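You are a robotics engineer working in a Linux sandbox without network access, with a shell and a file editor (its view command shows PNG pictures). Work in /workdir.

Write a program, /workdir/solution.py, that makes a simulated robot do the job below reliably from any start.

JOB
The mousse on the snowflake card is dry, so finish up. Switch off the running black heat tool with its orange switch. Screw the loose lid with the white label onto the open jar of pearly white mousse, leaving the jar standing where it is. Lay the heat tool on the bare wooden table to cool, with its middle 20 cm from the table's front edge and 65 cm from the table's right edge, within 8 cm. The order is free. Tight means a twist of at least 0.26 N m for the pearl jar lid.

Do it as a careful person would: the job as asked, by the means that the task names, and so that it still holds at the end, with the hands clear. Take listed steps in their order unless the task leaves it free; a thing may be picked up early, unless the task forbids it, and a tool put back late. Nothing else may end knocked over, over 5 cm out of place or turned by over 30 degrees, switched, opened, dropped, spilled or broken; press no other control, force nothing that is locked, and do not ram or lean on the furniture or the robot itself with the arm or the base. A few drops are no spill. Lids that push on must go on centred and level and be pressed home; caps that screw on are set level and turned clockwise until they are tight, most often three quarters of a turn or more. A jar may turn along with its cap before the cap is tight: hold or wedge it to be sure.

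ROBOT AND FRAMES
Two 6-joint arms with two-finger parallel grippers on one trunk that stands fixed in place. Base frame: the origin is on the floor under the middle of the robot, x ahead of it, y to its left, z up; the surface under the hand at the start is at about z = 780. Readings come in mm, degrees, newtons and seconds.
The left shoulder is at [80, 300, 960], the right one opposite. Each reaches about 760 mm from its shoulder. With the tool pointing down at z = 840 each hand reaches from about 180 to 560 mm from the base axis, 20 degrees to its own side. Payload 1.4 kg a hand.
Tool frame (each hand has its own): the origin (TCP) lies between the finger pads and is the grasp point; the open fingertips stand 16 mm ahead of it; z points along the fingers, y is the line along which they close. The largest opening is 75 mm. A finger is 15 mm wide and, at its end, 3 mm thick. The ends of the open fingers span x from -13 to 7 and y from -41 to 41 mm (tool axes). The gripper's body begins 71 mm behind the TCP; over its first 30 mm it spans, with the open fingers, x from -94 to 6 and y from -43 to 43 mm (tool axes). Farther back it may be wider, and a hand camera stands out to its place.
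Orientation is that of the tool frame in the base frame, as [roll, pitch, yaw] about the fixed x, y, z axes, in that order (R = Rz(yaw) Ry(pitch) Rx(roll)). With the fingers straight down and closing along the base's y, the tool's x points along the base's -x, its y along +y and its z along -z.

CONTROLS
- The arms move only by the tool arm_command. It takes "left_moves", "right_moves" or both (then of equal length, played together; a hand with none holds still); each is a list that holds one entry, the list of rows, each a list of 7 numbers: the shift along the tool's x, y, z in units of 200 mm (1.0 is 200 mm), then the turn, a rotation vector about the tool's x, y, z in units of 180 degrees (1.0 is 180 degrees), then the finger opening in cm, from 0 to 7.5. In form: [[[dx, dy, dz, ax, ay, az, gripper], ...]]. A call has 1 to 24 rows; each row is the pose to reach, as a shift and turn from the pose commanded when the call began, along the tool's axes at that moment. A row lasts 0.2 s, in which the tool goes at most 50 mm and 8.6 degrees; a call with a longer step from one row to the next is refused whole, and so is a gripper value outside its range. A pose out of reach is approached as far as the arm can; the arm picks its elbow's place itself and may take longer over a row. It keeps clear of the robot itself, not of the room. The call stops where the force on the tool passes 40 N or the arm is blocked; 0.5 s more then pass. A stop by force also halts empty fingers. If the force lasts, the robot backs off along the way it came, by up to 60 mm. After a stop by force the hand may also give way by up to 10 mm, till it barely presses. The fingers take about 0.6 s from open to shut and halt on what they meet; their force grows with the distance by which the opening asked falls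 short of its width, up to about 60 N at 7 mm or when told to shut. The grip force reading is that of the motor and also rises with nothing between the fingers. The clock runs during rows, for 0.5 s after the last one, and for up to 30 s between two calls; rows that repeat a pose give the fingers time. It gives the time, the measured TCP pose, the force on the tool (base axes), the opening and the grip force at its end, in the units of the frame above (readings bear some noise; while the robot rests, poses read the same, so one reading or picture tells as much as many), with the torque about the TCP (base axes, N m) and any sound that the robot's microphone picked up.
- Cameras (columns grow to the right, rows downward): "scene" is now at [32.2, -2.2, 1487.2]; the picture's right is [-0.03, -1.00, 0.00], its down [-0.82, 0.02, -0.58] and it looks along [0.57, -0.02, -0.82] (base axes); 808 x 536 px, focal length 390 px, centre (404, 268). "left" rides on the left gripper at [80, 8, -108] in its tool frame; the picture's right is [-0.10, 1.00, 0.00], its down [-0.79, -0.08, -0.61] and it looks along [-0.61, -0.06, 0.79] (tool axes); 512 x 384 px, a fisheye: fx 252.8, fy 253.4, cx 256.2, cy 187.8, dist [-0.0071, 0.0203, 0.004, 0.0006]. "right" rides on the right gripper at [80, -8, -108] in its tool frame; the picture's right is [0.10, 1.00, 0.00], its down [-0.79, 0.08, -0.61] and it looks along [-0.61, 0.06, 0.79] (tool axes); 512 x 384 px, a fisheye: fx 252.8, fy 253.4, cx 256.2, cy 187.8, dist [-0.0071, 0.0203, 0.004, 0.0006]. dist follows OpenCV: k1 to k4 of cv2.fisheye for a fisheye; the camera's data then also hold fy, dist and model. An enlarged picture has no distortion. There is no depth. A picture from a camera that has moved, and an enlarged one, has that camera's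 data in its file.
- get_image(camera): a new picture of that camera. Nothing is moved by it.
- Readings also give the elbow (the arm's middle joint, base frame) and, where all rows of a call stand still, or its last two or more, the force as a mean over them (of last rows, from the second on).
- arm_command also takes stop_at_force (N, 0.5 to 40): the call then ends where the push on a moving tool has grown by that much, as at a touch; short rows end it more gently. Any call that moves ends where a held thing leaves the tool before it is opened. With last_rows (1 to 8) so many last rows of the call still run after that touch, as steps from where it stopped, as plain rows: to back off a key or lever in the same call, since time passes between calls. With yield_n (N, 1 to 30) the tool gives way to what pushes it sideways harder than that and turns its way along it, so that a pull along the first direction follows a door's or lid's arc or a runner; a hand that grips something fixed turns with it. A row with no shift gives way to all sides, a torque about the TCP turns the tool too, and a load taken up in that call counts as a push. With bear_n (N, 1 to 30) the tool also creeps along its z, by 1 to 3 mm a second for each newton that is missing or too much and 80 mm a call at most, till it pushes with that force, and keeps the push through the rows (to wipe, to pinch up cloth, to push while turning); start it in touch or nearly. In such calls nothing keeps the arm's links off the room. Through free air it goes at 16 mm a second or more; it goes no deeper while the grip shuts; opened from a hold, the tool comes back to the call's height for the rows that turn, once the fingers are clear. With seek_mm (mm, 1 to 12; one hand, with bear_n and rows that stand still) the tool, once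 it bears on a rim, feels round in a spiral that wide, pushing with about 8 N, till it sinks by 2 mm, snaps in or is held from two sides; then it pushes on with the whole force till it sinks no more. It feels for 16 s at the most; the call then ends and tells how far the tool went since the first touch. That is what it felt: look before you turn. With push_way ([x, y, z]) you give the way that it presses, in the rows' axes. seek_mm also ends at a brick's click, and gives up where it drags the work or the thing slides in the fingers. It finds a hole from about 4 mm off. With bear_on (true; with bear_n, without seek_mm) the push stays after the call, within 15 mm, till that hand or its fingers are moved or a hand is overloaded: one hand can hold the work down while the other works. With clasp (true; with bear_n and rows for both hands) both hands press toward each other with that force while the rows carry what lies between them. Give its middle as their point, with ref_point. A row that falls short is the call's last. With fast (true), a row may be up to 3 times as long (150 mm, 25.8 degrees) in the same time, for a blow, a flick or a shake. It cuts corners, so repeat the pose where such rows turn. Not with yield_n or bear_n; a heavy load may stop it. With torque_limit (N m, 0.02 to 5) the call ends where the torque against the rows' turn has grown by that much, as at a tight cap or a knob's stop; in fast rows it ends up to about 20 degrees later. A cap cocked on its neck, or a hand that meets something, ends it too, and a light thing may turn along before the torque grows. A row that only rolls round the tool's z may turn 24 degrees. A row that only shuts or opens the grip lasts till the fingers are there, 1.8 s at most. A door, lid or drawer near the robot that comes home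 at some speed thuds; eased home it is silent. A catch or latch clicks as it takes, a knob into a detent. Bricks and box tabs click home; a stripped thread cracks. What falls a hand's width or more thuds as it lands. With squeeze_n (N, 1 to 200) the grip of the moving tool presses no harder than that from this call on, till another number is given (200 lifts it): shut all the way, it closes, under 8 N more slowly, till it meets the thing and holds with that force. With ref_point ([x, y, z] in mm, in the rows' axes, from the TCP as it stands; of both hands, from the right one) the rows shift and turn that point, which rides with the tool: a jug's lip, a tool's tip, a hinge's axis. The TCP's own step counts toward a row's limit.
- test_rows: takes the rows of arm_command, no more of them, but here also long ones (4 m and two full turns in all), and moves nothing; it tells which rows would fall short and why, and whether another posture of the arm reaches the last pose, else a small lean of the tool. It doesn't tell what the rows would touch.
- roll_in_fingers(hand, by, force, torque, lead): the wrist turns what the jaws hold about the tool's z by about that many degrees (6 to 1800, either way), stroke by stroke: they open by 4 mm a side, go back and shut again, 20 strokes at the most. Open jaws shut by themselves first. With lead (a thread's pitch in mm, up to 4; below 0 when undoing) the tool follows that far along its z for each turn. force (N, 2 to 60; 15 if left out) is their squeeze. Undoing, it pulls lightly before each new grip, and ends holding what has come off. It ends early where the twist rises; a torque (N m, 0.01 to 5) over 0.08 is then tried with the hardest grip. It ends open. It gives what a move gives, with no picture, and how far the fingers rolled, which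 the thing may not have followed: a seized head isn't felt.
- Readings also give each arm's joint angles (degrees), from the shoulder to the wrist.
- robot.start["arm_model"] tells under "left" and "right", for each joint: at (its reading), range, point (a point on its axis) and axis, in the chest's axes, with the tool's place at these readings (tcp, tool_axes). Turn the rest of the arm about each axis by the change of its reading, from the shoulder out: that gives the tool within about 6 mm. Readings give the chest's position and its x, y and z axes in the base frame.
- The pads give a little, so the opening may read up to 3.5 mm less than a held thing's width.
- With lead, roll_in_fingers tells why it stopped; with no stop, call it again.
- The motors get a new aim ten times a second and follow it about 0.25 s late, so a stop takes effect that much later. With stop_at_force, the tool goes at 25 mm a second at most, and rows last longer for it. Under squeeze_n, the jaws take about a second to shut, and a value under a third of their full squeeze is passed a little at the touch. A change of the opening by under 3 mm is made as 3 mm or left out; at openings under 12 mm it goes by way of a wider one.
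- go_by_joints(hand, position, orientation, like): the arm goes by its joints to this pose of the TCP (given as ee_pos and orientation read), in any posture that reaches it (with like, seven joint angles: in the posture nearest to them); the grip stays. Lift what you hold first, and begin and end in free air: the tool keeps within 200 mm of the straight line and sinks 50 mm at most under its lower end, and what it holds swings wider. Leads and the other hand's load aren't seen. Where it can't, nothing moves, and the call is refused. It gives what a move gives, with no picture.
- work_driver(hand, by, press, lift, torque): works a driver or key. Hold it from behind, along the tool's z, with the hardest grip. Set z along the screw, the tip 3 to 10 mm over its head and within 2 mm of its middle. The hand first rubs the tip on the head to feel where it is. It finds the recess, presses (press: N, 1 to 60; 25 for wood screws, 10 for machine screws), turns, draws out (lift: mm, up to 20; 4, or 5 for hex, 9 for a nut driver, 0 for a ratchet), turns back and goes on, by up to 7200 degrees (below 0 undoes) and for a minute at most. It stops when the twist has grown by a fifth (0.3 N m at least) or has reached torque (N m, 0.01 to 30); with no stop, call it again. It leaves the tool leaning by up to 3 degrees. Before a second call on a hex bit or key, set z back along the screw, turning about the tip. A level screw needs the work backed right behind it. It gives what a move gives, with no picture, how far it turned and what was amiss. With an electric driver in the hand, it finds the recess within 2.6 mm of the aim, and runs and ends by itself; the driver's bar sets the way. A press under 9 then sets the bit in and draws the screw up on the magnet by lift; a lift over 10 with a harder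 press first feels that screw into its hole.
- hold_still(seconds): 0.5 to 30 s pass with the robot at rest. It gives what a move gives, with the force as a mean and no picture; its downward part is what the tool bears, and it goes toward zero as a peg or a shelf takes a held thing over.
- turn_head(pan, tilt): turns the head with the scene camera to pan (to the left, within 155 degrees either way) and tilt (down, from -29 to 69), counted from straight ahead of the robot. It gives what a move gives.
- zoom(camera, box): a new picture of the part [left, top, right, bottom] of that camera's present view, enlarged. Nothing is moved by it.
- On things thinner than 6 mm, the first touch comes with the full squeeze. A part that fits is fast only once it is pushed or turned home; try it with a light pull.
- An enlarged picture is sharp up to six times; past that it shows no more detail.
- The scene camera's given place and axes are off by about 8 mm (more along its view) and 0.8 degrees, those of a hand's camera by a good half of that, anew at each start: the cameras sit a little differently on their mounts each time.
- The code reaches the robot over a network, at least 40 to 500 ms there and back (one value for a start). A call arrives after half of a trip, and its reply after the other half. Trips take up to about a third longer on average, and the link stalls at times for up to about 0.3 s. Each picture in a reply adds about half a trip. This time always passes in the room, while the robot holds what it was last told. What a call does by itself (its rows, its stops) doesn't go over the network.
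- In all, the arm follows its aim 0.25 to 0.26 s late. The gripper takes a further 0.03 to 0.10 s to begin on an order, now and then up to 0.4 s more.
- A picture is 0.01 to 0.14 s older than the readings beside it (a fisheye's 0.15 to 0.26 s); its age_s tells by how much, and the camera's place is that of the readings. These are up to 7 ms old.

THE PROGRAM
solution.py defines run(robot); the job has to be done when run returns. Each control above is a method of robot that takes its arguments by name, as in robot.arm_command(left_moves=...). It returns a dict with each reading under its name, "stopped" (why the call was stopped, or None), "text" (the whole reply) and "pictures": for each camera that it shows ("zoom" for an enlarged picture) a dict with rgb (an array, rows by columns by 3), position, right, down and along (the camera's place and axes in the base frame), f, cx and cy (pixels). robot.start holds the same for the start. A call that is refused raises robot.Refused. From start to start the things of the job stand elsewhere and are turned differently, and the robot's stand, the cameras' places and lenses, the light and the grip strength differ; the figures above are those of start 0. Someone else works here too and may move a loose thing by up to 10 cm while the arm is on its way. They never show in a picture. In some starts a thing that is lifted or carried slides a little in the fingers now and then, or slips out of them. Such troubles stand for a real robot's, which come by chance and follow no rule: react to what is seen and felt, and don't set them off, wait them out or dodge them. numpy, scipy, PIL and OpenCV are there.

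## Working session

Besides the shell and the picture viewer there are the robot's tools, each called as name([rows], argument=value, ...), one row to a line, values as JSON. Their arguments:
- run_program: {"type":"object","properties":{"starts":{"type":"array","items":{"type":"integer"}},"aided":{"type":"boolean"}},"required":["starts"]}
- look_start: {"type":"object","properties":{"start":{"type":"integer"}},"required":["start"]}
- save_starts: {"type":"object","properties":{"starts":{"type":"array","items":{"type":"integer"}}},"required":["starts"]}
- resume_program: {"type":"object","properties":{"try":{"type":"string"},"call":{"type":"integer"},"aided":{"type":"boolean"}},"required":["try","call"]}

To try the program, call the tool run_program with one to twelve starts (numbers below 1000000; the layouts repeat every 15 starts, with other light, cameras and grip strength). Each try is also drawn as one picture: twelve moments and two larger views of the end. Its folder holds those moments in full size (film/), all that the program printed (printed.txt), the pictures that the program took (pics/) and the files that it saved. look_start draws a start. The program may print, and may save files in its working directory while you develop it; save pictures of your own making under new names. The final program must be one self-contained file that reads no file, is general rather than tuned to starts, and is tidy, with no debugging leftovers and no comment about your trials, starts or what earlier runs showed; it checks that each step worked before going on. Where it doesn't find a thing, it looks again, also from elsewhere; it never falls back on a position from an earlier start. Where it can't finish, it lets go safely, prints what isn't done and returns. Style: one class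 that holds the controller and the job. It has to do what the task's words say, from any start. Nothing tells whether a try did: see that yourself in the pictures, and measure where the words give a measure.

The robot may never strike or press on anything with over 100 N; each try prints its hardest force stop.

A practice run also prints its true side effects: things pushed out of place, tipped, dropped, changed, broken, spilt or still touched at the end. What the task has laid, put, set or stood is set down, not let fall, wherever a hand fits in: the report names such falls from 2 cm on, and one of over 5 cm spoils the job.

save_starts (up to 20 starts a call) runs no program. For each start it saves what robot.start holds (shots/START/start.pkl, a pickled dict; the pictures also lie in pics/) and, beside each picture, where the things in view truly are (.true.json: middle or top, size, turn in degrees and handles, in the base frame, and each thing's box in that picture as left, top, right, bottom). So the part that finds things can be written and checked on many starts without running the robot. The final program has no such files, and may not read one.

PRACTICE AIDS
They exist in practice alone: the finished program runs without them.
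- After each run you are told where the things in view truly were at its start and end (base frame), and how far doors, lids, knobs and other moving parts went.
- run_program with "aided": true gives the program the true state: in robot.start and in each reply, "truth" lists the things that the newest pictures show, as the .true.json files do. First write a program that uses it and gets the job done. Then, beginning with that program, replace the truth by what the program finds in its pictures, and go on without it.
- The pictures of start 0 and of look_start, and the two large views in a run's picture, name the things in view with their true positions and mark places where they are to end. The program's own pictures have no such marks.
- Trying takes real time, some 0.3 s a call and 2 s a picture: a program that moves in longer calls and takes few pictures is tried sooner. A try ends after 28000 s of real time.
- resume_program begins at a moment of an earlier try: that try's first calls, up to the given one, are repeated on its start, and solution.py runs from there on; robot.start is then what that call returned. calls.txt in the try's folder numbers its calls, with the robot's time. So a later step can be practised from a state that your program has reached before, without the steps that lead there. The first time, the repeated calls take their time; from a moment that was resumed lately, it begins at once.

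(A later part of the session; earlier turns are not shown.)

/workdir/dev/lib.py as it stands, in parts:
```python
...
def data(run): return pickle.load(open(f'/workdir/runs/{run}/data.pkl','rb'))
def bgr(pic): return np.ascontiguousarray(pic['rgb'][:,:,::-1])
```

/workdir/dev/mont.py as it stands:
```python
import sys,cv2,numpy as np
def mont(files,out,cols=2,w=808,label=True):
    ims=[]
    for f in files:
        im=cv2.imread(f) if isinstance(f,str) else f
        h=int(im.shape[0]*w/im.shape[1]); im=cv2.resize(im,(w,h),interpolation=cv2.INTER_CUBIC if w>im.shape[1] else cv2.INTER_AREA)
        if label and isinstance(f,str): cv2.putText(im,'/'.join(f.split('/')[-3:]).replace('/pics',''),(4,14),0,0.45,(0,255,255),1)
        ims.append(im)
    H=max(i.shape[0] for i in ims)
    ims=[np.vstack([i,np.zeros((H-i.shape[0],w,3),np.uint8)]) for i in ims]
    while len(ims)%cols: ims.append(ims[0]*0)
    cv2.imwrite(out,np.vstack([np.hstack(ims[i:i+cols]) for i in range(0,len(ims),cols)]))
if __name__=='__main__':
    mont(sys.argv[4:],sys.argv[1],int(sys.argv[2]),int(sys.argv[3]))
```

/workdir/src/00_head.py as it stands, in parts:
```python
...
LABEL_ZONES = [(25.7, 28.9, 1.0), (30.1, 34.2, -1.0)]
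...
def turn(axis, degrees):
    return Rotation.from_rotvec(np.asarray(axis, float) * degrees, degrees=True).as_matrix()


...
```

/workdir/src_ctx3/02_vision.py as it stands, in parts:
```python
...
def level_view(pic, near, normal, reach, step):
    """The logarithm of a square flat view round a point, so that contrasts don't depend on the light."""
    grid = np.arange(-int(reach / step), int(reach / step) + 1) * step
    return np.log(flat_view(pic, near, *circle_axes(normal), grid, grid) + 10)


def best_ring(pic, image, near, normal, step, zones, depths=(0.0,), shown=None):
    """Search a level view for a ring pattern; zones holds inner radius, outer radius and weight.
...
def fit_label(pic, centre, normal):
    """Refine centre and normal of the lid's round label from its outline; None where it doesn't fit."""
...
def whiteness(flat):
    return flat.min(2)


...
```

```bash
cd /workdir && cat src/10_arm.py src/20_cal.py
```

```text
class CraftJob:
    def __init__(self, robot):
        self.robot = robot
        self.state = dict(robot.start)
        self.views = dict(robot.start["pictures"])
        self.chain = {hand: self.read_chain(hand) for hand in ("left", "right")}
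        self.slack = {hand: np.zeros(6) for hand in self.chain}
        self.grip = {hand: OPEN for hand in self.chain}
        self.aim = {hand: self.joints(hand) for hand in self.chain}
        self.mounts = {hand: self.read_mount(hand) for hand in self.chain}
        self.calibrated = set()
        self.goal = self.room = self.jar = None
        self.seated, self.torques, self.twist = False, [], 0.0

    # ---------------------------------------------------------------- kinematics

    def read_chain(self, hand):
        model, chest = self.state["arm_model"][hand], np.array(self.state["chest position"])
        chain = {key: np.array(model[key], float)[JOINTS] for key in ("at", "range", "point", "axis")}
        chain.update(point=chain["point"] + chest, axis=unit(chain["axis"]), tcp=np.array(model["tcp"]) + chest,
                     tool=Rotation.from_matrix(np.array(model["tool_axes"]).T).as_matrix())
        return chain

    def read_mount(self, hand):
        (p, R), pic = self.pose(hand), self.views[hand]
        return (pic["position"] - p) @ R, R.T @ camera_axes(pic)

    def forward(self, hand, q):
        """Tool pose and Jacobian at these joint angles."""
        chain, R, t, axes, points = self.chain[hand], np.eye(3), np.zeros(3), [], []
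        for axis, point, angle in zip(chain["axis"], chain["point"], np.radians(q - chain["at"])):
            axes.append(R @ axis)
            points.append(R @ point + t)
            step = cv2.Rodrigues(axis * angle)[0]
            t, R = t + R @ (point - step @ point), R @ step
        p = R @ chain["tcp"] + t
        return p, R @ chain["tool"], np.vstack([np.cross(axes, p - np.array(points)).T, 200 * np.array(axes).T])

    def inverse(self, hand, p, R, q):
        """Joint angles near q for this pose, and by how much they miss it."""
        for _ in range(40):
            p_now, R_now, J = self.forward(hand, q)
            error = np.r_[p - p_now, 200 * np.radians(rotvec(R @ R_now.T))]
            if np.linalg.norm(error) < 0.01:
                break
            step = np.degrees(np.linalg.solve(J.T @ J + 4 * np.eye(6), J.T @ error))
            q = q + step / max(1.0, np.abs(step).max() / 15)
        return q, np.linalg.norm(error)

    def reaches(self, hand, p, R, elbow=28.0):
        chain = self.chain[hand]
        q, miss = self.inverse(hand, p, R, chain["at"])
        inside = np.all((q > chain["range"][:, 0] + 4) & (q < chain["range"][:, 1] - 4))
        return miss < 0.5 and inside and q[2] > elbow

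    def pose(self, hand):
        return (np.array(self.state[hand + "_ee_pos"], float),
                Rotation.from_euler("xyz", self.state[hand + "_orientation"], degrees=True).as_matrix())

    def joints(self, hand):
        return self.inverse(hand, *self.pose(hand), np.array(self.state[hand + "_joint angles"])[JOINTS])[0]

    def width(self, hand):
        return self.state[hand + "_grip_width"]

    def force(self, hand):
        return np.array(self.state.get(hand + "_mean force", self.state[hand + "_wrist_force"]), float)

    def azimuth(self, hand, point):
        """The heading of a point from the axis round which the arm swings."""
        return heading(point - self.chain[hand]["point"][0])

    # ---------------------------------------------------------------- motion

    def take(self, reply):
        self.state = {**{key: value for key, value in self.state.items() if "mean force" not in key}, **reply}
        return reply

    def moves(self, hand, steps):
        """The rows of a call. Each step is a shift in mm and a turn in degrees, in the tool's axes."""
        return {hand + "_moves": [[[*(np.asarray(shift) / 200).tolist(), *(np.asarray(angle) / 180).tolist(),
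                                    float(self.grip[hand])] for shift, angle in steps]]}

    def send(self, hand, steps, **options):
        return self.take(self.robot.arm_command(**self.moves(hand, steps), **options))

    def steps(self, hand, start, aims):
        p0, R0, _ = self.forward(hand, start)
        return [((p - p0) @ R0, rotvec(R0.T @ R)) for p, R, _ in (self.forward(hand, aim) for aim in aims)]

    def allows(self, hand, aims):
        """Whether the robot would take these aims; it refuses those that lie too near its own body."""
        return "fall short" not in self.robot.test_rows(**self.moves(hand, self.steps(hand, self.aim[hand], aims)))["text"]

    def steer(self, hand, start, aims, rest):
        """Send the joints' aims on from start through aims; a stop is a mishap."""
        stopped = self.send(hand, self.steps(hand, start, aims + aims[-1:] * rest))["stopped"]
        self.aim[hand] = self.joints(hand) if stopped else aims[-1]
        self.slack[hand] = np.clip(self.aim[hand] - self.joints(hand), -DEAD_BAND, DEAD_BAND)
        if stopped:
            raise Mishap(f"the {hand} hand was stopped: {stopped}")

    def follow(self, hand, poses):
        """Lead the tool through poses, aiming each joint ahead by its dead band."""
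        for first in range(0, len(poses), 22):
            q, slack, aims = self.joints(hand), self.slack[hand], []
            start = q + slack
            for p, R in poses[first:first + 22]:
                ahead = self.inverse(hand, p, R, q)[0]
                q, slack = ahead, np.clip(slack + 12 * (ahead - q), -DEAD_BAND, DEAD_BAND)
                aims.append(q + slack)
            self.steer(hand, start, aims, 1)

    def strained(self, hand, q, force, torque):
        """The aims by which the soft joints, standing at q, make the tool exert a force and a torque (N mm)."""
        return q + np.degrees(self.forward(hand, q)[2].T @ np.r_[force, torque / 200] / 1000 / STIFFNESS)

    def bear(self, hand, poses, forces, point):
        """Lead the tool through poses while a point of it exerts these forces."""
        q, aims = self.joints(hand), []
        for (p, R), force in zip(poses, forces):
            q = self.inverse(hand, p, R, q)[0]
            aims.append(self.strained(hand, q, force, np.cross(R @ point, force)))
        if not self.allows(hand, aims):
            raise Cramped(f"the {hand} arm has no room to push")
        self.steer(hand, self.aim[hand], aims, 3)

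    def relax(self, hand):
        """Take a felt load off an arm by drawing the joints' aims back to where the joints are."""
        for _ in range(3):
            if np.linalg.norm(self.force(hand)) > 8:
                q = self.joints(hand)
                aim = self.strained(hand, q, -self.force(hand), -1000 * np.array(self.state[hand + "_torque"]))
                self.steer(hand, aim, list(np.linspace(aim, q, 7)[1:]), 3)

    def move(self, hand, p, R=None, pace=25.0):
        """Go straight to a pose, at most pace mm a row."""
        p0, R0 = self.pose(hand)
        angle = np.zeros(3) if R is None else rotvec(R @ R0.T)
        count = int(max(np.linalg.norm(p - p0) / pace, np.linalg.norm(angle) / 6.0)) + 1
        shares = np.arange(1, count + 1) / count
        self.follow(hand, [(p0 + s * (p - p0), turn(angle, s) @ R0) for s in shares])

    def settle(self, hand, p, R, within=1.0, pace=25.0):
        """Go to a pose and correct till the readings agree with it."""
        for _ in range(4):
            self.move(hand, p, R, pace)
            p_now, R_now = self.pose(hand)
            if np.linalg.norm(p - p_now) < within and np.linalg.norm(rotvec(R @ R_now.T)) < max(within, 0.7):
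                break

    def set_grip(self, hand, opening, **options):
        self.grip[hand] = opening
        self.send(hand, [(np.zeros(3), np.zeros(3))] * 2, **options)
        return self.width(hand)

    # ---------------------------------------------------------------- pictures

    def view(self, camera):
        """The data of a camera as it now stands."""
        if camera == "scene":
            return self.views[camera]
        (p, R), (place, axes) = self.pose(camera), self.mounts[camera]
        right, down, along = (R @ axes).T
        return {**self.views[camera], "position": p + R @ place, "right": right, "down": down, "along": along}

    def turn_head(self, pan, tilt):
        self.take(self.robot.turn_head(pan=float(pan), tilt=float(tilt)))
        return self.survey()

    def survey(self):
        self.views["scene"] = self.robot.get_image(camera="scene")["pictures"]["scene"]
        return self.views["scene"]

    def zoom(self, camera, point, radius):
        """An enlarged picture of what lies within radius of a point."""
        view = self.view(camera)
        rows, columns = view["rgb"].shape[:2]
        half = min(view["f"] * np.arctan(radius / np.linalg.norm(point - view["position"])), rows / 2 - 1)
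        u, v = np.clip(project(view, point), half, [columns - half, rows - half])
        box = [int(round(edge)) for edge in (u - half, v - half, u + half, v + half)]
        return self.robot.zoom(camera=camera, box=box)["pictures"]["zoom"]

    def close_up(self, camera, point, radius):
        """An enlarged picture, with the camera's place corrected."""
        return {**self.zoom(camera, point, radius), "position": self.view(camera)["position"]}

    def calibrate(self, hand):
        """Correct the place of a hand's camera by where it sees the fingertips."""
        for spot in ([270, 330, 880], [250, 240, 870], [300, 380, 870], [330, 270, 890]):
            if hand in self.calibrated:
                return
            self.move(hand, on_side(hand, spot), pointing(0))
            p, R = self.pose(hand)
            pic = self.close_up(hand, p + R @ TIP, 62)
            tips = [find_fingertip(pic, p, R, finger, self.width(hand)) for finger in (1, -1)]
            if tips[0] is not None and tips[1] is not None:
                place, axes = self.mounts[hand]
                corrected = TIP - self.width(hand) / (tips[0][1] - tips[1][1]) * (np.mean(tips, 0) - place)
                if np.linalg.norm(corrected - place) < 20 and abs(tips[0][0] - tips[1][0]) < 2.5:
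                    self.mounts[hand] = corrected, axes
                    self.calibrated.add(hand)

    def wide_views(self):
        """Wide pictures of the table, one after the other: from the head, then from the hands."""
        for pan in (0, -25, 25):
            yield "scene", self.turn_head(pan, 55)
        for hand in ("right", "left"):
            self.move(hand, on_side(hand, [380, 170, 1000]), pointing(-25 if hand == "left" else 25, 15))
            yield hand, self.robot.get_image(camera=hand)["pictures"][hand]
            self.park(hand)

    def spot(self, name, candidates, radius, recognise):
        """Enlarge the candidates of one wide view after the other till the thing is recognised."""
        for camera, pic in self.wide_views():
            for place in candidates(pic):
                found = recognise(self.close_up(camera, place, radius), place)
                if found is not None:
                    return found
        raise Unfinished(f"{name} is not to be seen")

    def park(self, hand):
        """Raise a hand and draw it back to its own side, out of the head camera's way."""
        p, R = self.pose(hand)
        parked = on_side(hand, PARKED)
        if np.linalg.norm(p - parked) > 15:
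            if p[2] < 880:
                self.move(hand, p - R[:, 2] * min((885 - p[2]) / -R[2, 2], 110), R, pace=15)
            self.move(hand, parked, pointing(0))

    def set_down(self, hand):
        """Lower the hand till what it holds rests on something, and ease off."""
        lags = []
        while len(lags) < 2 and self.pose(hand)[0][2] > TABLE_Z:
            p, R = self.pose(hand)
            self.move(hand, p - 6 * Z, R, pace=2.5)
            lag = 6 - (p[2] - self.pose(hand)[0][2])
            lags = lags + [lag] if lag > 3.5 else []
        self.send(hand, [(0.8 * sum(lags) * self.pose(hand)[1][2], np.zeros(3))] * 2)

    def holds(self, hand):
        return self.grip[hand] == 0 and self.width(hand) > 30

    def let_go(self, hand):
        """Set down whatever a hand holds, open it and park it."""
        self.relax(hand)
        if self.holds(hand):
            self.set_down(hand)
        if self.grip[hand] != OPEN:
            self.set_grip(hand, OPEN)
        self.park(hand)
```

```bash
cd /workdir && cat src/30_tool.py src/50_job.py
```

```text
    # ---------------------------------------------------------------- the heat tool

    def spot_heat_tool(self):
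        return self.spot("the heat tool", heat_tool_candidates, 75,
                         lambda pic, _: find_heat_tool(pic, TABLE_Z + TOOL_RADIUS + 3, 4))

    def handy_yaw(self, point, direction):
        """The heading of a line, taken the way round that suits the right arm at this point."""
        azimuth = self.azimuth("right", point)
        return azimuth + (heading(direction) - azimuth + 90) % 180 - 90

    def waist_pose(self, tool, away):
        """The right hand's pose that straddles the heat tool, leaning as far as reach demands."""
        target = tool.at(WAIST)
        for lean in range(34, 52, 2):
            R = pointing(self.handy_yaw(target, tool.frame[:, 0]), lean)
            if self.reaches("right", target, R, 46):
                return target + away * unit(Z - R[:, 2]), R
        raise Unfinished("the heat tool is out of reach")

    def rocker_pose(self, tool, away):
        """The right hand's pose that has one fingertip flat on each end of the rocker."""
        R = tilting(Z, tool.frame[:, 2]) @ pointing(self.handy_yaw(tool.centre, tool.frame[:, 1]))
        R = turn(tool.frame[:, 1], -2.0 * np.sign(tool.rocker_angle)) @ R
        p = tool.at(ROCKER_TOP + away * Z) - R @ FINGER_END
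        if not self.reaches("right", p, R):
            raise Unfinished("the switch is out of reach")
        return p, R

    def look_at_heat_tool(self, tool):
        for radius in (55, 130):
            found = find_heat_tool(self.close_up("right", tool.at(PIVOT / 2), radius), tool.centre[2], 20)
            if found is not None:
                return found
        raise Mishap("the hand's camera doesn't show the heat tool")

    def home_in(self, tool, pose, distances):
        """Come nearer to a pose at the heat tool by steps, following the tool with the hand's camera."""
        for away in distances:
            for _ in range(3):
                self.settle("right", *pose(tool, away), within=away / 12)
                before, tool = tool, self.look_at_heat_tool(tool)
                if np.linalg.norm(tool.centre - before.centre) < away / 4:
                    break
        return tool

    def level_rocker(self, tool, push):
        """Press the rocker into its middle position; the second fingertip keeps it from going beyond."""
        self.settle("right", *self.rocker_pose(tool, 6), within=1.0, pace=5)
        p, R = self.rocker_pose(tool, 1.5)
        way = -tool.frame @ turn(Y, 6.0 * np.sign(tool.rocker_angle)) @ Z
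        self.bear("right", [(p, R)] * 2, np.outer([1.0, 2.0], way), FINGER_END)
        self.bear("right", [(p, R)] * 5, np.outer(np.linspace(2, push, 6)[1:], way), FINGER_END)
        self.bear("right", [(p, R)] * 5, np.outer(np.linspace(push, 0, 6)[1:], way), FINGER_END)
        self.move("right", *self.rocker_pose(tool, 22), pace=8)

    def switch_off(self):
        """One go at switching the heat tool off; True if it is seen to be off."""
        tool = self.spot_heat_tool()
        if not tool.running:
            return True
        self.calibrate("right")
        self.move("right", *self.rocker_pose(tool, 80))
        self.set_grip("right", 1.4)
        tool = self.home_in(tool, self.rocker_pose, (50,))
        for push in (12, 16, 21, 26, 32):
            tool = self.home_in(tool, self.rocker_pose, (22,))
            if not tool.running:
                break
            self.level_rocker(tool, push)
        self.let_go("right")
        return False

    def find_goal(self):
        """The place on the table where the heat tool's middle belongs."""
        for pan, tilt in ((-45, 48), (-60, 42), (-30, 55)):
            found = find_table_corner(self.turn_head(pan, tilt))
            if found is not None:
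                return found[0] + found[1] @ GOAL_FROM_CORNER
        raise Unfinished("the table's edges are not to be seen")

    def choose_bed(self, frame, R):
        """The place near the goal, and the turn of the heat tool, that leave the most bare wood round it."""
        beds = []
        for angle in range(-90, 91, 6):
            turned = turn(Z, angle)
            if all(self.reaches("right", self.goal + turned @ frame @ (WAIST - TOOL_MIDDLE) + height * Z, turned @ R)
                   for height in (20, 90)):
                for shift in itertools.product(range(-24, 25, 8), range(-24, 25, 8), (0,)):
                    gaps = self.room(self.goal + shift + (TOOL_PARTS - TOOL_MIDDLE) @ (turned @ frame).T) - TOOL_GIRTHS
                    cost = np.sum((65 - gaps).clip(0) ** 2) + np.sum(np.square(shift)) + 2 * abs(angle)
                    beds.append((cost, self.goal + shift, angle))
        if not beds:
            raise Unfinished("the heat tool's place is out of reach")
        return min(beds, key=lambda bed: bed[0])[1:]

    def carry_heat_tool(self, spotted):
        """Take the heat tool by its waist, raise its nozzle off the card first, carry it low and set it down."""
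        self.move("right", *self.waist_pose(spotted, 120))
        tool = self.home_in(spotted, self.waist_pose, (85, 45))
        p, R = self.waist_pose(tool, 0)
        middle = tool.at(TOOL_MIDDLE)
        bed, angle = self.choose_bed(tool.frame, R)
        unmoved = np.linalg.norm(tool.centre - spotted.centre) < 35
        shift = (bed - (spotted.at(TOOL_MIDDLE) if unmoved else middle)) * [1, 1, 0]
        self.settle("right", p, R, within=2.5, pace=8)
        if abs(self.set_grip("right", 0, squeeze_n=SQUEEZE) - 2 * TOOL_RADIUS) > 6:
            raise Mishap("the fingers missed the heat tool")
        (p, R), heel = self.pose("right"), tool.at(HEEL)

        def carried(share, pitch, lift):
            raised, turned = turn(tool.frame[:, 1], -pitch), turn(Z, share * angle)
            return (middle + share * shift + lift * Z + turned @ (heel + raised @ (p - heel) - middle),
                    turned @ raised @ R)

        self.bear("right", [carried(0, pitch, 0) for pitch in (1, 2.5, 4, 5.5)],
                  np.outer([0.4, 0.7, 1, 1], TOOL_WEIGHT * Z), (middle - p) @ R)
        self.settle("right", *carried(0, 6, 16), within=5, pace=4)
        shares = np.linspace(0, 1, int(max(np.linalg.norm(shift) / 12, abs(angle) / 3)) + 2)[1:]
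        self.follow("right", [carried(share, 6, 16) for share in shares])
        self.move("right", *carried(1, 1.5, 6), pace=4)
        self.let_go("right")

    def lay_heat_tool(self):
        """One go at laying the heat tool in its place; True if it is seen to lie there."""
        if self.goal is None:
            self.goal = self.find_goal()
        tool = self.spot_heat_tool()
        if np.linalg.norm((tool.at(TOOL_MIDDLE) - self.goal)[:2]) < 48 and self.room is not None:
            if np.all(self.room(tool.at(TOOL_PARTS)) > TOOL_GIRTHS):
                return True
        self.room = clearance_map(self.turn_head(-15, 58), self.goal, tool.at(TOOL_PARTS[:-1]))
        self.calibrate("right")
        self.carry_heat_tool(tool)
        return False

    # ---------------------------------------------------------------- the job

    def clear_hands(self):
        for hand in self.chain:
            for _ in range(3):
                try:
                    self.let_go(hand)
                    break
                except (Mishap, self.robot.Refused) as trouble:
                    print(f"While clearing the {hand} hand: {trouble}")

    def attempt(self, step):
        """Repeat a step till it is seen to be done; False if that can't be reached."""
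        for _ in range(6):
            try:
                if step():
                    return True
            except (Mishap, Unfinished, self.robot.Refused) as trouble:
                print(f"Trouble: {trouble}")
                self.clear_hands()
                if isinstance(trouble, Unfinished):
                    break
        return False

    def run(self):
        """The switch is within easy reach only once the tool is laid. A second round checks that all still holds."""
        steps = {"laying the heat tool in its place": self.lay_heat_tool,
                 "switching the heat tool off": self.switch_off,
                 "screwing the lid on tight": self.close_jar}
        self.clear_hands()
        for _ in range(2):
            undone = [name for name, step in steps.items() if not self.attempt(step)]
        print("Not done: " + "; ".join(undone) if undone else "The job is done.")
```

```bash
cd /workdir && cat src/40_lid.py; cat dev/mk.sh dev/dbg.py dev/e10.py dev/e13.py dev/lib.py dev/t_rim.py dev/t_lab.py
```

```text
    # ---------------------------------------------------------------- the lid

    def spot_lid(self):
        height = TABLE_Z + (JAR_HEIGHT + 5 if self.seated else LID_HEIGHT)

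        def recognise(pic, place):
            lid = find_label(pic, place)
            return None if lid is None else Lid(on_plane(pic, project(pic, lid.top), place), Z)

        return self.spot("the lid", lambda pic: disc_candidates(pic, height, whiteness, 26, 33), 75, recognise)

    def spot_jar(self, lid):
        def candidates(pic):
            places = disc_candidates(pic, TABLE_Z + JAR_HEIGHT, greyness, 28, 46)
            return [place for place in places if np.linalg.norm(place - lid.top) > 50]

        def recognise(pic, place):
            rim = find_rim(pic, place)
            return None if rim is None else on_plane(pic, project(pic, rim), place)

        return self.spot("the open jar", candidates, 75, recognise)

    def lies_on_jar(self, lid):
        return self.jar is not None and np.linalg.norm((lid.top - self.jar)[:2]) < 55

    @staticmethod
    def lid_pose(lid, grasp, beyond, above):
        """The hand's pose whose pads stand so far beyond and above the middle of the lid's label.

        A grasp is the hand's yaw and lean.
        """
        level = tilting(Z, lid.up)
        R = level @ pointing(*grasp)
        return lid.top + level @ turn(Z, grasp[0]) @ [beyond, 0, above] - R @ PAD, R

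    def reaches_lid(self, hand, lid, grasp, elbow):
        return all(self.reaches(hand, *self.lid_pose(lid, grasp, *where), elbow) for where in ((0, -5), (22, 35)))

    def choose_grasp(self, lid):
        """The hand that carries the lid and its grasp: the fingers clear of the jar, the elbow well bent."""
        fingers = np.array([[beyond, side, 0] for beyond in (-8, 20, 46) for side in (-42, 42)])
        grasps = []
        for hand, angle, lean in itertools.product(self.chain, range(-90, 91, 15), (LID_LEAN, 18, 26)):
            if all(self.reaches_lid(hand, Lid(top, Z), (self.azimuth(hand, top) + angle, lean), 42)
                   for top in (lid.top, self.jar)):
                yaw = self.azimuth(hand, lid.top) + angle
                gap = np.linalg.norm((lid.top + fingers @ turn(Z, yaw).T - self.jar)[:, :2], axis=1).min()
                crowding = 0 if self.lies_on_jar(lid) else max(JAR_RADIUS + 25 - gap, 0) ** 2
                stretch = np.linalg.norm((self.jar + lid.top) / 2 - self.chain[hand]["point"][0])
                grasps.append((crowding + stretch + abs(angle) + 10 * lean, hand, (yaw, lean)))
        if not grasps:
            raise Unfinished("no hand reaches both the lid and the jar")
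        return min(grasps)[1:]

    def in_hand(self, hand, lid):
        """A lid in the tool's frame."""
        p, R = self.pose(hand)
        return Lid((lid.top - p) @ R, lid.up @ R)

    def in_base(self, hand, held):
        p, R = self.pose(hand)
        return Lid(p + R @ held.top, R @ held.up)

    def look_at_lid(self, hand, lid):
        for radius in (58, 190):
            found = find_label(self.close_up(hand, lid.top, radius), *lid)
            if found is not None:
                return found
        raise Mishap("the hand's camera doesn't show the lid")

    def grasp_lid(self, hand, lid, grasp):
        """The lid is barely narrower than the open fingers: go down past its middle, slide back to it and shut.

        Gives the lid as it lay, and as it is held.
        """
        for above, within in ((22, 3.0), (-4.5, 1.5)):
            for _ in range(3):
                self.settle(hand, *self.lid_pose(lid, grasp, 22, above), within=within, pace=10)
                before, lid = lid, self.look_at_lid(hand, lid)
                shift = np.linalg.norm(lid.top - before.top)
                if shift > 8 * within:
                    raise Mishap("the lid has moved")
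                if shift < 1.5 * within:
                    break
        self.settle(hand, *self.lid_pose(lid, grasp, 0, -4.5), within=1.5, pace=4)
        if abs(self.set_grip(hand, 0, squeeze_n=SQUEEZE) - 2 * LID_RADIUS + 1.5) > 3:
            raise Mishap("the fingers missed the lid")
        return lid, self.in_hand(hand, self.look_at_lid(hand, lid))

    def release_lid(self, hand, held):
        """Open the fingers, slide them off the lid and raise them; gives where the lid is left."""
        lid, (p, R) = self.in_base(hand, held), self.pose(hand)
        away = unit(np.cross(R[:, 1], lid.up))
        self.set_grip(hand, OPEN)
        self.move(hand, p + 16 * away + 4 * lid.up, R, pace=5)
        self.move(hand, p + 22 * away + 30 * lid.up, R, pace=10)
        return lid

    def look_at_mouth(self, hand, held, level, offset):
        """Find the held lid and the jar's mouth in one picture.

        Gives how the lid is held, and its underside's offset from the mouth, which is expected as given.
        """
        lid, frame = self.in_base(hand, held), tilting(Z, level)
        rim = lid.top - frame @ (offset + LID_HEIGHT * Z)
        pic = self.close_up(hand, (lid.top + rim) / 2, 48 + np.linalg.norm(lid.top - rim) / 2)
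        lid = find_label(pic, *lid)
        if lid is not None:
            rim = find_rim(pic, rim, level, lid if np.linalg.norm(offset[:2]) < 25 else None)
        if lid is None or rim is None:
            raise Mishap("the hand's camera doesn't show the lid over the jar")
        return self.in_hand(hand, lid), (lid.top - rim) @ frame - LID_HEIGHT * Z

    def centre_lid(self, hand, held, level, grasp, seat):
        """Look from beyond the jar, then from over it, till the lid hangs level and two looks agree on the seat.

        The seat is the hand's place that has the lid on the rim. Gives how the lid is held and the seat, both anew.
        """
        for wanted, within in ((turn(Z, grasp[0]) @ [55.0, 0.0, 20.0], 10.0), (30.0 * Z, 1.3)):
            for _ in range(5):
                R = pointing(*grasp)
                self.settle(hand, seat + wanted, tilting(R @ held.up, level) @ R, within=within + 1, pace=12)
                p, before = self.pose(hand)[0], seat
                held, offset = self.look_at_mouth(hand, held, level, p - seat)
                seat = p - offset
                if max(np.linalg.norm(seat - before), angle_between(self.in_base(hand, held).up, level)) < within:
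                    break
        return held, seat

    def press_lid(self, hand, held, level, angle, pushes):
        """Turn the lid clockwise from where it is while bearing down on it; gives the torque against the turn."""
        lid = self.in_base(hand, held)
        R = tilting(lid.up, level) @ self.pose(hand)[1]
        turns = [(a / 360 * THREAD_PITCH, turn(level, -a) @ R) for a in np.linspace(0, angle, len(pushes) + 1)[1:]]
        self.bear(hand, [(lid.top - sunk * level - turned @ held.top, turned) for sunk, turned in turns],
                  -np.outer(pushes, level), held.top)
        return np.array(self.state[hand + "_torque"]) @ level

    def lower_lid(self, hand, held, level, seat):
        """Lower the centred lid; True if it sinks over the jar's neck, where it is started on the thread."""
        R = self.pose(hand)[1]
        for height in (14, 10, 7, 6, 5, 5, 5):
            self.move(hand, seat + height * Z, R, pace=5)
            if height < 8 and np.linalg.norm((self.pose(hand)[0] - seat)[:2]) < 0.8:
                break
        self.move(hand, seat - 7 * Z, R, pace=3)
        self.press_lid(hand, held, level, 0, [4, 8])
        print("   sunk to", self.pose(hand)[0] - seat)
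        sunk = self.pose(hand)[0][2] < seat[2] - 4.5
        if sunk:
            self.press_lid(hand, held, level, 20, [14] * 4)
        self.press_lid(hand, held, level, 0, [4, 0])
        return sunk

    def set_lid_on(self, lid):
        """Carry the lid low to the jar and lower it over the neck; where that fails, take it back."""
        hand, grasp = self.choose_grasp(lid)
        self.calibrate(hand)
        self.move(hand, *self.lid_pose(lid, grasp, 22, 70))
        lid, held = self.grasp_lid(hand, self.look_at_lid(hand, lid), grasp)
        start, R = self.pose(hand)
        swung = self.azimuth(hand, self.jar) - self.azimuth(hand, lid.top)
        level = turn(Z, swung) @ lid.up if angle_between(lid.up, Z) < 7 and not self.lies_on_jar(lid) else Z
        seat = self.jar + LID_HEIGHT * Z - turn(Z, swung) @ R @ held.top
        over_start = np.r_[start[:2], seat[2] + 22], R
        self.settle(hand, *over_start, within=5, pace=8)
        try:
            for _ in range(4):
                held, seat = self.centre_lid(hand, held, level, (grasp[0] + swung, grasp[1]), seat)
                if self.lower_lid(hand, held, level, seat):
                    break
                self.move(hand, seat + 20 * Z, pace=8)
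            else:
                raise Mishap("the lid doesn't go over the jar's neck")
        except Mishap:
            if self.holds(hand):
                self.move(hand, np.r_[self.pose(hand)[0][:2], over_start[0][2]], pace=8)
                self.move(hand, *over_start, pace=12)
            raise
        self.seated, self.torques, self.twist = True, [], 0.0
        self.release_lid(hand, held)
        self.park(hand)

    def stroke_yaws(self, hand, lid):
        """The longest run of yaws, in the order of turning, at which a hand can take the lid and bear down on it."""
        azimuth, runs = self.azimuth(hand, lid.top), [[]]
        nearer = Lid(lid.top - 12 * X, lid.up)

        def aim(yaw, above, push):
            q = self.inverse(hand, *self.lid_pose(nearer, (yaw, LID_LEAN), 0, above), self.chain[hand]["at"])[0]
            return self.strained(hand, q, -push * lid.up, np.zeros(3))

        for yaw in azimuth + np.arange(105, -106, -15):
            path = [aim(azimuth, 20, 0)] + [aim(yaw, -12, push) for push in np.linspace(0, LID_PUSH + 5, 5)]
            if self.reaches_lid(hand, lid, (yaw, LID_LEAN), 20) and self.allows(hand, path):
                runs[-1].append(yaw)
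            else:
                runs.append([])
        return max(runs, key=len)

    def swing(self, hand, lid, yaw):
        """Turn the open hand above the lid, the way round that its last joint allows."""
        azimuth = self.azimuth(hand, lid.top)
        start = azimuth + (heading(-self.pose(hand)[1][:, 0]) - azimuth + 180) % 360 - 180
        poses = [self.lid_pose(lid, (a, LID_LEAN), 22, 28) for a in np.linspace(start, yaw, int(abs(yaw - start) / 7) + 2)]
        self.move(hand, *poses[0])
        self.follow(hand, poses[1:])

    def turn_lid(self, hand, held):
        """One stroke. The push keeps the jar from turning along. The twist is the torque beyond that of running."""
        push, tightened = LID_PUSH + 3, 0
        self.press_lid(hand, held, self.in_base(hand, held).up, 0, np.linspace(8, LID_PUSH - 3, 5))
        level = self.in_base(hand, held).up
        while self.twist < TWIST and tightened < 25:
            (p, R), angle = self.pose(hand), 15 if self.twist < SEAT_TWIST else 5
            if not self.reaches(hand, p, turn(level, -angle) @ R, 20):
                break
            try:
                self.torques.append(self.press_lid(hand, held, level, angle, [push] * 3))
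            except Cramped:
                break
            push = min(push + 0.7 * (LID_PUSH - self.force(hand) @ level), LID_PUSH + 10)
            self.twist = max(self.twist, self.torques[-1] - np.median(self.torques[:10]))
            tightened += angle if angle == 5 else 0
        self.press_lid(hand, held, level, -8 * self.twist, np.linspace(push, 0, 6)[1:])

    def screw_lid(self, lid):
        """Turn the lid stroke by stroke till it is tight, with the hand that has the most room for it."""
        def room(side):
            return min(len(self.stroke_yaws(side, lid)), 8) - np.linalg.norm(lid.top - self.chain[side]["point"][0]) / 40

        hand = max(self.chain, key=room)
        self.calibrate(hand)
        self.move(hand, *self.lid_pose(lid, (self.azimuth(hand, lid.top), LID_LEAN), 22, 50))
        for _ in range(12):
            lid = self.look_at_lid(hand, lid)
            yaws = self.stroke_yaws(hand, lid)
            print("   yaws", hand, np.round(yaws[:1]), len(yaws))
            if not yaws:
                raise Unfinished("no hand has room to turn the lid")
            self.swing(hand, lid, yaws[0])
            held = self.grasp_lid(hand, lid, (yaws[0], LID_LEAN))[1]
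            self.turn_lid(hand, held)
            lid = self.release_lid(hand, held)
            if self.twist > TIGHT or len(self.torques) > 45:
                break
        self.seated = self.twist > SEAT_TWIST
        self.swing(hand, lid, self.azimuth(hand, lid.top))
        self.park(hand)

    def close_jar(self):
        """One go at closing the jar; True if the lid was felt to be tight and is seen on the jar."""
        lid = self.spot_lid()
        if self.seated and self.twist > TIGHT:
            return True
        if self.seated:
            self.jar = np.r_[lid.top[:2], TABLE_Z + JAR_HEIGHT]
            self.screw_lid(lid)
        else:
            if not self.lies_on_jar(lid):
                self.jar = self.spot_jar(lid)
            self.set_lid_on(lid)
        return False
#!/bin/bash
cd /workdir; cat src/[0-8]*.py dev/dbg.py "$@" > solution.py; python3 -m py_compile solution.py

import pickle
np.set_printoptions(precision=1, suppress=True, linewidth=200)
class Dev(CraftJob):
    def __init__(s, robot):
        pics = robot.start.setdefault('pictures', {})
        for c in ('scene', 'left', 'right'):
            if c not in pics: pics[c] = robot.get_image(camera=c)['pictures'][c]
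        s.truth = {}; s.data = []; super().__init__(robot); s.note(robot.start); s.verbose = False; s.loud = True
    def note(s, rep):
        t = rep.get('truth')
        if t:
            for x in (t['things'] if isinstance(t, dict) else t): s.truth[x['name']] = x
    def take(s, rep):
        s.note(rep); return super().take(rep)
    def T(s, n): return np.array(s.truth[n]['centre'], float)
    def tr(s, *names):
        out = []
        for n in names:
            t = s.truth.get(n)
            if t: out.append(f"{n.split()[-1]} {[int(v) for v in t['centre']]} {t.get('yaw', t.get('now'))} {t.get('tilt', '')}")
        return ' '.join(out)
    def show(s, h, tag='', *names):
        l = s.state
        print(tag, h[0], 't', l['clock'], s.pose(h)[0], 'F', s.force(h), 'T', np.round(np.array(l[h+'_torque'])*100), 'w', l[h+'_grip_width'], s.tr(*names), l['stopped'] or '')
    def keep(s, tag, pic, **kw):
        s.data.append(dict(tag=tag, pic=pic, poses={h: s.pose(h) for h in s.chain}, width={h: s.width(h) for h in s.chain}, truth=dict(s.truth), **kw)); return pic
    def close_up(s, camera, point, radius):
        import sys
        return s.keep(sys._getframe(1).f_code.co_name, super().close_up(camera, point, radius), point=point, camera=camera)
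    def turn_head(s, pan, tilt):
        return s.keep(f'head{pan}', super().turn_head(pan, tilt))
    def set_grip(s, hand, *a, **k):
        w = super().set_grip(hand, *a, **k)
        if s.loud: s.show(hand, 'grip', *(('heat tool', 'wire stand') if s.jar is None else ('pearl jar lid', 'pearl mousse jar')))
        return w
    def steer(s, hand, *a, **k):
        import sys
        try: super().steer(hand, *a, **k)
        finally:
            f = sys._getframe(1); names = []
            while f and f.f_code.co_name != 'run': names.append(f.f_code.co_name); f = f.f_back
            if s.verbose and s.verbose(names):
                s.show(hand, '/'.join(n for n in names[::-1] if n not in ('follow', 'move'))[-24:], *(('heat tool', 'heat tool switch', 'wire stand') if s.jar is None else ('pearl jar lid', 'pearl mousse jar')))
    def dump(s): pickle.dump(s.data, open('data.pkl', 'wb'))
    def look_at_lid(s, hand, lid):
        t = super().look_at_lid(hand, lid)
        if s.loud: print('    lid', t.top, np.degrees(t.up[:2]), 'rel', s.in_hand(hand, t).top)
        return t
    def look_at_mouth(s, hand, *a):
        h, m = super().look_at_mouth(hand, *a)
        if s.loud: print('    offset', m, 'true', s.T('pearl jar lid') - s.T('pearl mousse jar') - [0, 0, 21.75] if s.truth else '', 'held', h.top, np.degrees(h.up[:2]))
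        return h, m
    def look_at_heat_tool(s, tool):
        t = super().look_at_heat_tool(tool); p, R = s.pose('right')
        if s.loud: print('    tool', t.centre, Rotation.from_matrix(t.frame).as_euler('ZYX', degrees=True), round(t.rocker_angle, 1), t.running, 'end', (p + R @ FINGER_END - t.centre) @ t.frame); return t
    def press_lid(s, hand, held, level, angle, pushes):
        t = super().press_lid(hand, held, level, angle, pushes)
        if s.loud: s.show(hand, f'p{angle:.0f} {t:.2f} up {np.degrees(s.in_base(hand, held).up[:2])}', 'pearl jar lid', 'pearl mousse jar')
        return t
    def choose_grasp(s, lid):
        g = super().choose_grasp(lid); print('   grasp', g[0], np.array(g[1])); return g
def run(robot):
    j = Dev(robot); j.verbose = lambda n: 'press_lid' in n or 'level_rocker' in n or ('carry_heat_tool' in n and 'home_in' not in n and 'park' not in n and 'set_down' not in n)
    import contextlib, io
    out = io.StringIO()
    try:
        with contextlib.redirect_stdout(out): j.run()
    finally:
        open('log.txt', 'w').write(out.getvalue()); j.dump()
        print('\n'.join(l for l in out.getvalue().splitlines() if l.startswith(('Trouble', 'While', 'Not', 'The', '   sunk'))), round(j.twist, 2))
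def run(robot):
    j = Dev(robot); j.verbose = lambda n: 'relax' in n
    import contextlib, io
    out = io.StringIO()
    try:
        with contextlib.redirect_stdout(out): j.clear_hands(); print('The result', j.attempt(j.close_jar))
    finally:
        open('log.txt', 'w').write(out.getvalue()); j.dump()
        print('\n'.join(l for l in out.getvalue().splitlines() if l.startswith(('Trouble', 'While', 'Not', 'The', '   sunk', '   yaws', '   grasp'))), round(j.twist, 2))
import glob,pickle,sys
exec(''.join(open(f).read() for f in sorted(glob.glob('/workdir/src/[0-8]*.py'))))
np.set_printoptions(precision=2,suppress=True,linewidth=200)
sys.path.insert(0,'/workdir/dev')
from mont import mont
def data(run): return pickle.load(open(f'/workdir/runs/{run}/data.pkl','rb'))
def bgr(pic): return np.ascontiguousarray(pic['rgb'][:,:,::-1])
import sys; sys.path.insert(0,'dev')
from lib import *
import glob
out=[]
for run in sys.argv[1:]:
  for d in data(run):
    if d['tag']!='look_at_mouth': continue
    pic=d['pic']; p,R=d['poses'][d['camera']]
    top=p+R@[-1,0,6]; lean=np.degrees(np.arccos(-R[2,2])); up=R@turn(Y,18 if lean>14.5 else 10)@(-Z)
    lid=find_label(pic,top,up)
    if lid is None: print(run,'no label'); continue
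    rim=2*d['point']-lid.top; far=np.linalg.norm((rim-lid.top)[:2])>25
    flat=greyness(level_view(pic,rim,lid.up,100,1.0)); c,near=best_ring(pic,flat,rim,lid.up,1.0,MOUSSE_ZONES)
    f=level_view(pic,near,lid.up,48,0.25)[...,2]; f=np.minimum(f,np.percentile(f,99))
    c2,ce=best_ring(pic,f,near,lid.up,0.25,RIM_ZONES,np.arange(-14,14.5,0.7))
    tr=np.array(d['truth']['pearl jar lid']['centre'])-d['truth']['pearl mousse jar']['centre']-[0,0,21.75] if d['truth'] else None
    if far:
        print(run,round(c,3),round(c2,3),lid.top-ce-[0,0,13.5],tr)
        out.append(cv2.cvtColor(((f-f.min())/(f.max()-f.min())*255).astype(np.uint8),cv2.COLOR_GRAY2BGR))
mont(out[:12],'/tmp/m.png',4,380)
import sys; sys.path.insert(0,'dev')
from lib import *
out=[]
D=[d for d in data('027_start2') if d['tag'] in('look_at_mouth','look_at_lid')]
for d in D[4:6]:
    pic=d['pic']; p,R=d['poses'][d['camera']]; im=cv2.convertScaleAbs(bgr(pic),alpha=2)
    for s in (1,-1): cv2.circle(im,tuple(int(v) for v in project(pic,p+R@(TIP+[0,s*36,0]))),2,(0,0,255),-1)
    top=p+R@[-2.4,0,5.8]; up=R@turn(Y,18)@(-Z); a,b=circle_axes(up)
    for t in np.linspace(0,6.28,60): cv2.circle(im,tuple(int(v) for v in project(pic,top+29.2*(np.cos(t)*a+np.sin(t)*b))),1,(0,255,0),-1)
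    print(p,d['truth']['pearl jar lid'],d['width'],(pic['position']-p)@R,pic['f'])
    out.append(im)
mont(out,'/tmp/m.png',2,750)
```

```bash
cd /workdir && cat > dev/t_lab2.py <<'E'
import sys; sys.path.insert(0,'dev')
from lib import *
D=[d for d in data('027_start2') if d['tag'] in('look_at_mouth','look_at_lid')]
out=[]
for d in D:
    pic=d['pic']; p,R=d['poses'][d['camera']]
    if d['tag']=='look_at_mouth':
        top=p+R@[-2.4,0,5.8]; up=R@turn(Y,18)@(-Z)
        r=fit_label(pic,top,up); print(d['tag'], None if r is None else ((r.top-p)@R, np.degrees(r.up[:2])), up)
        flat = whiteness(level_view(pic, top, up, 52, 0.5))
        for dep in np.arange(-32,21,4):
            c,ce=best_ring(pic, flat, top, up, 0.5, LABEL_ZONES, [dep]); r=fit_label(pic,ce,up)
            print('   ',dep,round(c,2),(ce-p)@R,None if r is None else (r.top-p)@R)
        out.append(cv2.convertScaleAbs(bgr(pic),alpha=2)); out.append(cv2.cvtColor(((flat-flat.min())/(flat.max()-flat.min())*255).astype(np.uint8),cv2.COLOR_GRAY2BGR))
        if len(out)>=4: break
mont(out,'/tmp/m.png',2,700)
E
python3 dev/t_lab2.py; cat runs/027_start2/log.txt | head -50
```

```text
look_at_mouth (array([-2.4 , -0.02,  5.7 ]), array([-1.27,  4.03])) [-0.02  0.07  1.  ]
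    -32 0.35 [ 18.29   3.65 -34.57] None
    -28 0.39 [ 16.22   5.89 -29.69] None
    -24 0.39 [ 11.95   5.5  -24.1 ] None
    -20 0.35 [ 16.02   0.45 -21.21] None
    -16 0.47 [  6.97   0.31 -14.07] None
    -12 0.57 [  8.98   4.97 -10.51] None
    -8 0.78 [ 3.43  3.86 -4.51] None
    -4 0.7 [-0.04  2.47  0.83] [-2.4  -0.02  5.7 ]
    0 0.75 [-2.4  0.   5.8] [-2.4  -0.02  5.7 ]
    4 0.61 [-5.79 -0.88 11.11] [-2.4  -0.02  5.7 ]
    8 0.46 [-16.97   6.2   18.95] None
    12 0.44 [-21.53   7.95  24.63] None
    16 0.41 [-24.49   9.12  29.8 ] None
    20 0.36 [-27.75   9.94  35.06] None
look_at_mouth (array([-0.95, -0.05,  5.5 ]), array([-0.97,  4.25])) [-0.02  0.08  1.  ]
    -32 0.36 [ 18.29   3.63 -34.57] None
    -28 0.43 [ 15.79   5.36 -29.55] None
    -24 0.39 [ 12.95   5.03 -24.42] None
    -20 0.35 [ 17.37  -0.28 -21.65] None
    -16 0.42 [  8.65  -0.17 -14.61] None
    -12 0.55 [ 5.79 -0.14 -9.48] None
    -8 0.75 [ 4.97  3.63 -5.01] None
    -4 0.73 [0.9  2.87 0.52] None
    0 0.75 [-0.7  -0.24  5.25] [-0.95 -0.05  5.5 ]
    4 0.66 [-4.39 -0.78 10.65] [-0.95 -0.05  5.5 ]
    8 0.47 [-14.74   5.56  18.22] None
    12 0.43 [-19.21   7.28  23.88] None
    16 0.44 [-23.67   8.33  29.53] None
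    20 0.47 [-28.54   9.    35.32] None
   grasp left [-24.8  18. ]
    lid [442.4  98.3 795.8] [-1.7  3.2] rel [ 25.  -19.6  73.3]
    lid [440.5  99.9 795.3] [-1.6  3.4] rel [32.5  0.3 25.5]
    lid [440.8 102.9 795.2] [-1.6  3.4] rel [20.3  2.2 -1.6]
    lid [441.1 103.7 795.7] [-1.6  3.3] rel [18.6  0.3 -0.6]
grip l t 25.4 [434.6 106.4 801.2] F [-3.1  2.   1.4] T [-10. -11.  -4.] w 72.1 lid [438, 112, 787] -90.0 1 jar [420, -60, 795] 141.0 0 
    lid [438.3 104.4 796.6] [-0.9  2.9] rel [-2.4 -0.1  5.8]
Trouble: the hand's camera doesn't show the lid over the jar
grip l t 53.7 [431.4 107.5 800.7] F [-1.  -0.3  3.2] T [16.  7.  0.] w 75.1 lid [435, 113, 787] -91.0 0 jar [420, -60, 795] 141.0 0 
   grasp left [-24.8  18. ]
    lid [437.3 101.6 795.8] [-1.7  3.2] rel [ 26.3 -21.4  72.3]
    lid [435.3 102.8 795.1] [-1.6  3.4] rel [30.1 -0.2 25.1]
    lid [434.7 104.6 795.1] [-1.6  3.4] rel [20.1  1.4 -0.6]
grip l t 75.2 [432.  106.2 801.9] F [ 3.5 -1.9 -0.1] T [ 6.  0. -6.] w 72.1 lid [434, 112, 787] -90.0 0 jar [420, -60, 795] 141.0 0 
    lid [434.7 104.8 797.2] [-1.6  3.4] rel [-1.1  0.1  5.5]
Trouble: the hand's camera doesn't show the lid over the jar
grip l t 102.0 [428.9 106.9 800.7] F [-1.4 -0.   4.7] T [17. -4.  5.] w 74.8 lid [431, 113, 787] -90.0 0 jar [420, -60, 795] 141.0 0 
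   grasp left [-25.  18.]
    lid [433.8 101.6 795.6] [-1.8  3.2] rel [ 27.2 -19.5  74.9]
    lid [431.6 102.7 795.3] [-1.6  3.4] rel [31.1  0.9 23.9]
    lid [431.5 105.1 795.2] [-1.6  3.4] rel [20.   2.8 -1.4]
    lid [432.2 106.4 795.8] [-1.6  3.3] rel [19.9  2.7 -1.3]
grip l t 128.6 [425.  110.6 800.9] F [-2.7  1.4  1.4] T [-10.  -8.  -3.] w 72.1 lid [431, 115, 787] -90.0 0 jar [420, -60, 795] 141.0 0 
    lid [431.4 107.3 796.4] [-1.4  3.1] rel [-5.3 -0.1  6.7]
Trouble: the hand's camera doesn't show the lid over the jar
grip l t 155.5 [417.3 116.1 800.2] F [-0.8 -0.   3.6] T [ 0. 10.  0.] w 75.1 lid [424, 119, 787] -90.0 0 jar [420, -60, 795] 141.0 0 
   grasp left [-24.6  18. ]
    lid [426.8 107.7 796.4] [-1.8  3.3] rel [ 25.1 -23.   75.3]
    lid [424.2 108.9 795.2] [-1.6  3.4] rel [31.6 -0.1 25.4]
    lid [423.3 110.9 794.9] [-1.6  3.4] rel [20.8  1.8 -1.1]
grip l t 178.4 [418.1 112.8 801.5] F [-0.3  0.   1.4] T [ 4. -3.  1.] w 72.1 lid [420, 119, 787] -89.0 1 jar [420, -60, 795] 141.0 0 
    lid [420.4 111.5 796.7] [-1.   3.1] rel [-0.8 -0.   5.4]
Trouble: the hand's camera doesn't show the lid over the jar
grip l t 206.9 [417.6 111.1 800.7] F [ 0.7 -1.4  4.8] T [24. -5.  6.] w 74.8 lid [420, 118, 787] -89.0 0 jar [420, -60, 795] 141.0 0 
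   grasp left [-25.1  18. ]
    lid [421.8 106.3 795.7] [-1.7  3.2] rel [ 27.8 -22.4  71.2]
    lid [420.1 107.2 795.3] [-1.6  3.4] rel [29.2  0.1 25.9]
    lid [420.  110.3 795.3] [-1.5  3.4] rel [21.4  2.2 -1.1]
    lid [420.3 111.2 795.8] [-1.6  3.3] rel [19.   1.5 -0.9]
grip l t 231.7 [417.3 113.5 801.8] F [ 1.5 -0.9  0.1] T [-1.  4. -5.] w 72.1 lid [420, 120, 787] -90.0 0 jar [420, -60, 795] 141.0 0 
    lid [420.1 111.8 797.2] [-1.6  3.3] rel [-1.4 -0.1  5.5]
Trouble: the hand's camera doesn't show the lid over the jar
grip l t 258.2 [408.7 116.9 801.8] F [ 0.2 -0.3  0.5] T [ 1.  1. -3.] w 75.1 lid [411, 123, 787] -90.0 0 jar [420, -60, 795] 141.0 0 
   grasp left [-24.8  18. ]
    lid [413.8 112.1 795.7] [-1.7  3.2] rel [ 24.3 -21.8  72. ]
    lid [411.6 113.  795. ] [-1.6  3.4] rel [30.4 -0.1 24.9]
    lid [411.  114.6 794.8] [-1.6  3.4] rel [19.6  1.2 -1. ]
grip l t 283.1 [404.4 117.3 801.2] F [-0.7  0.7  1.5] T [ -6. -15.  -2.] w 72.1 lid [409, 124, 787] -90.0 1 jar [420, -60, 795] 141.0 0 
    lid [408.6 115.1 796.6] [-0.9  3.1] rel [-2.9 -0.   6. ]
Trouble: the hand's camera doesn't show the lid over the jar
```

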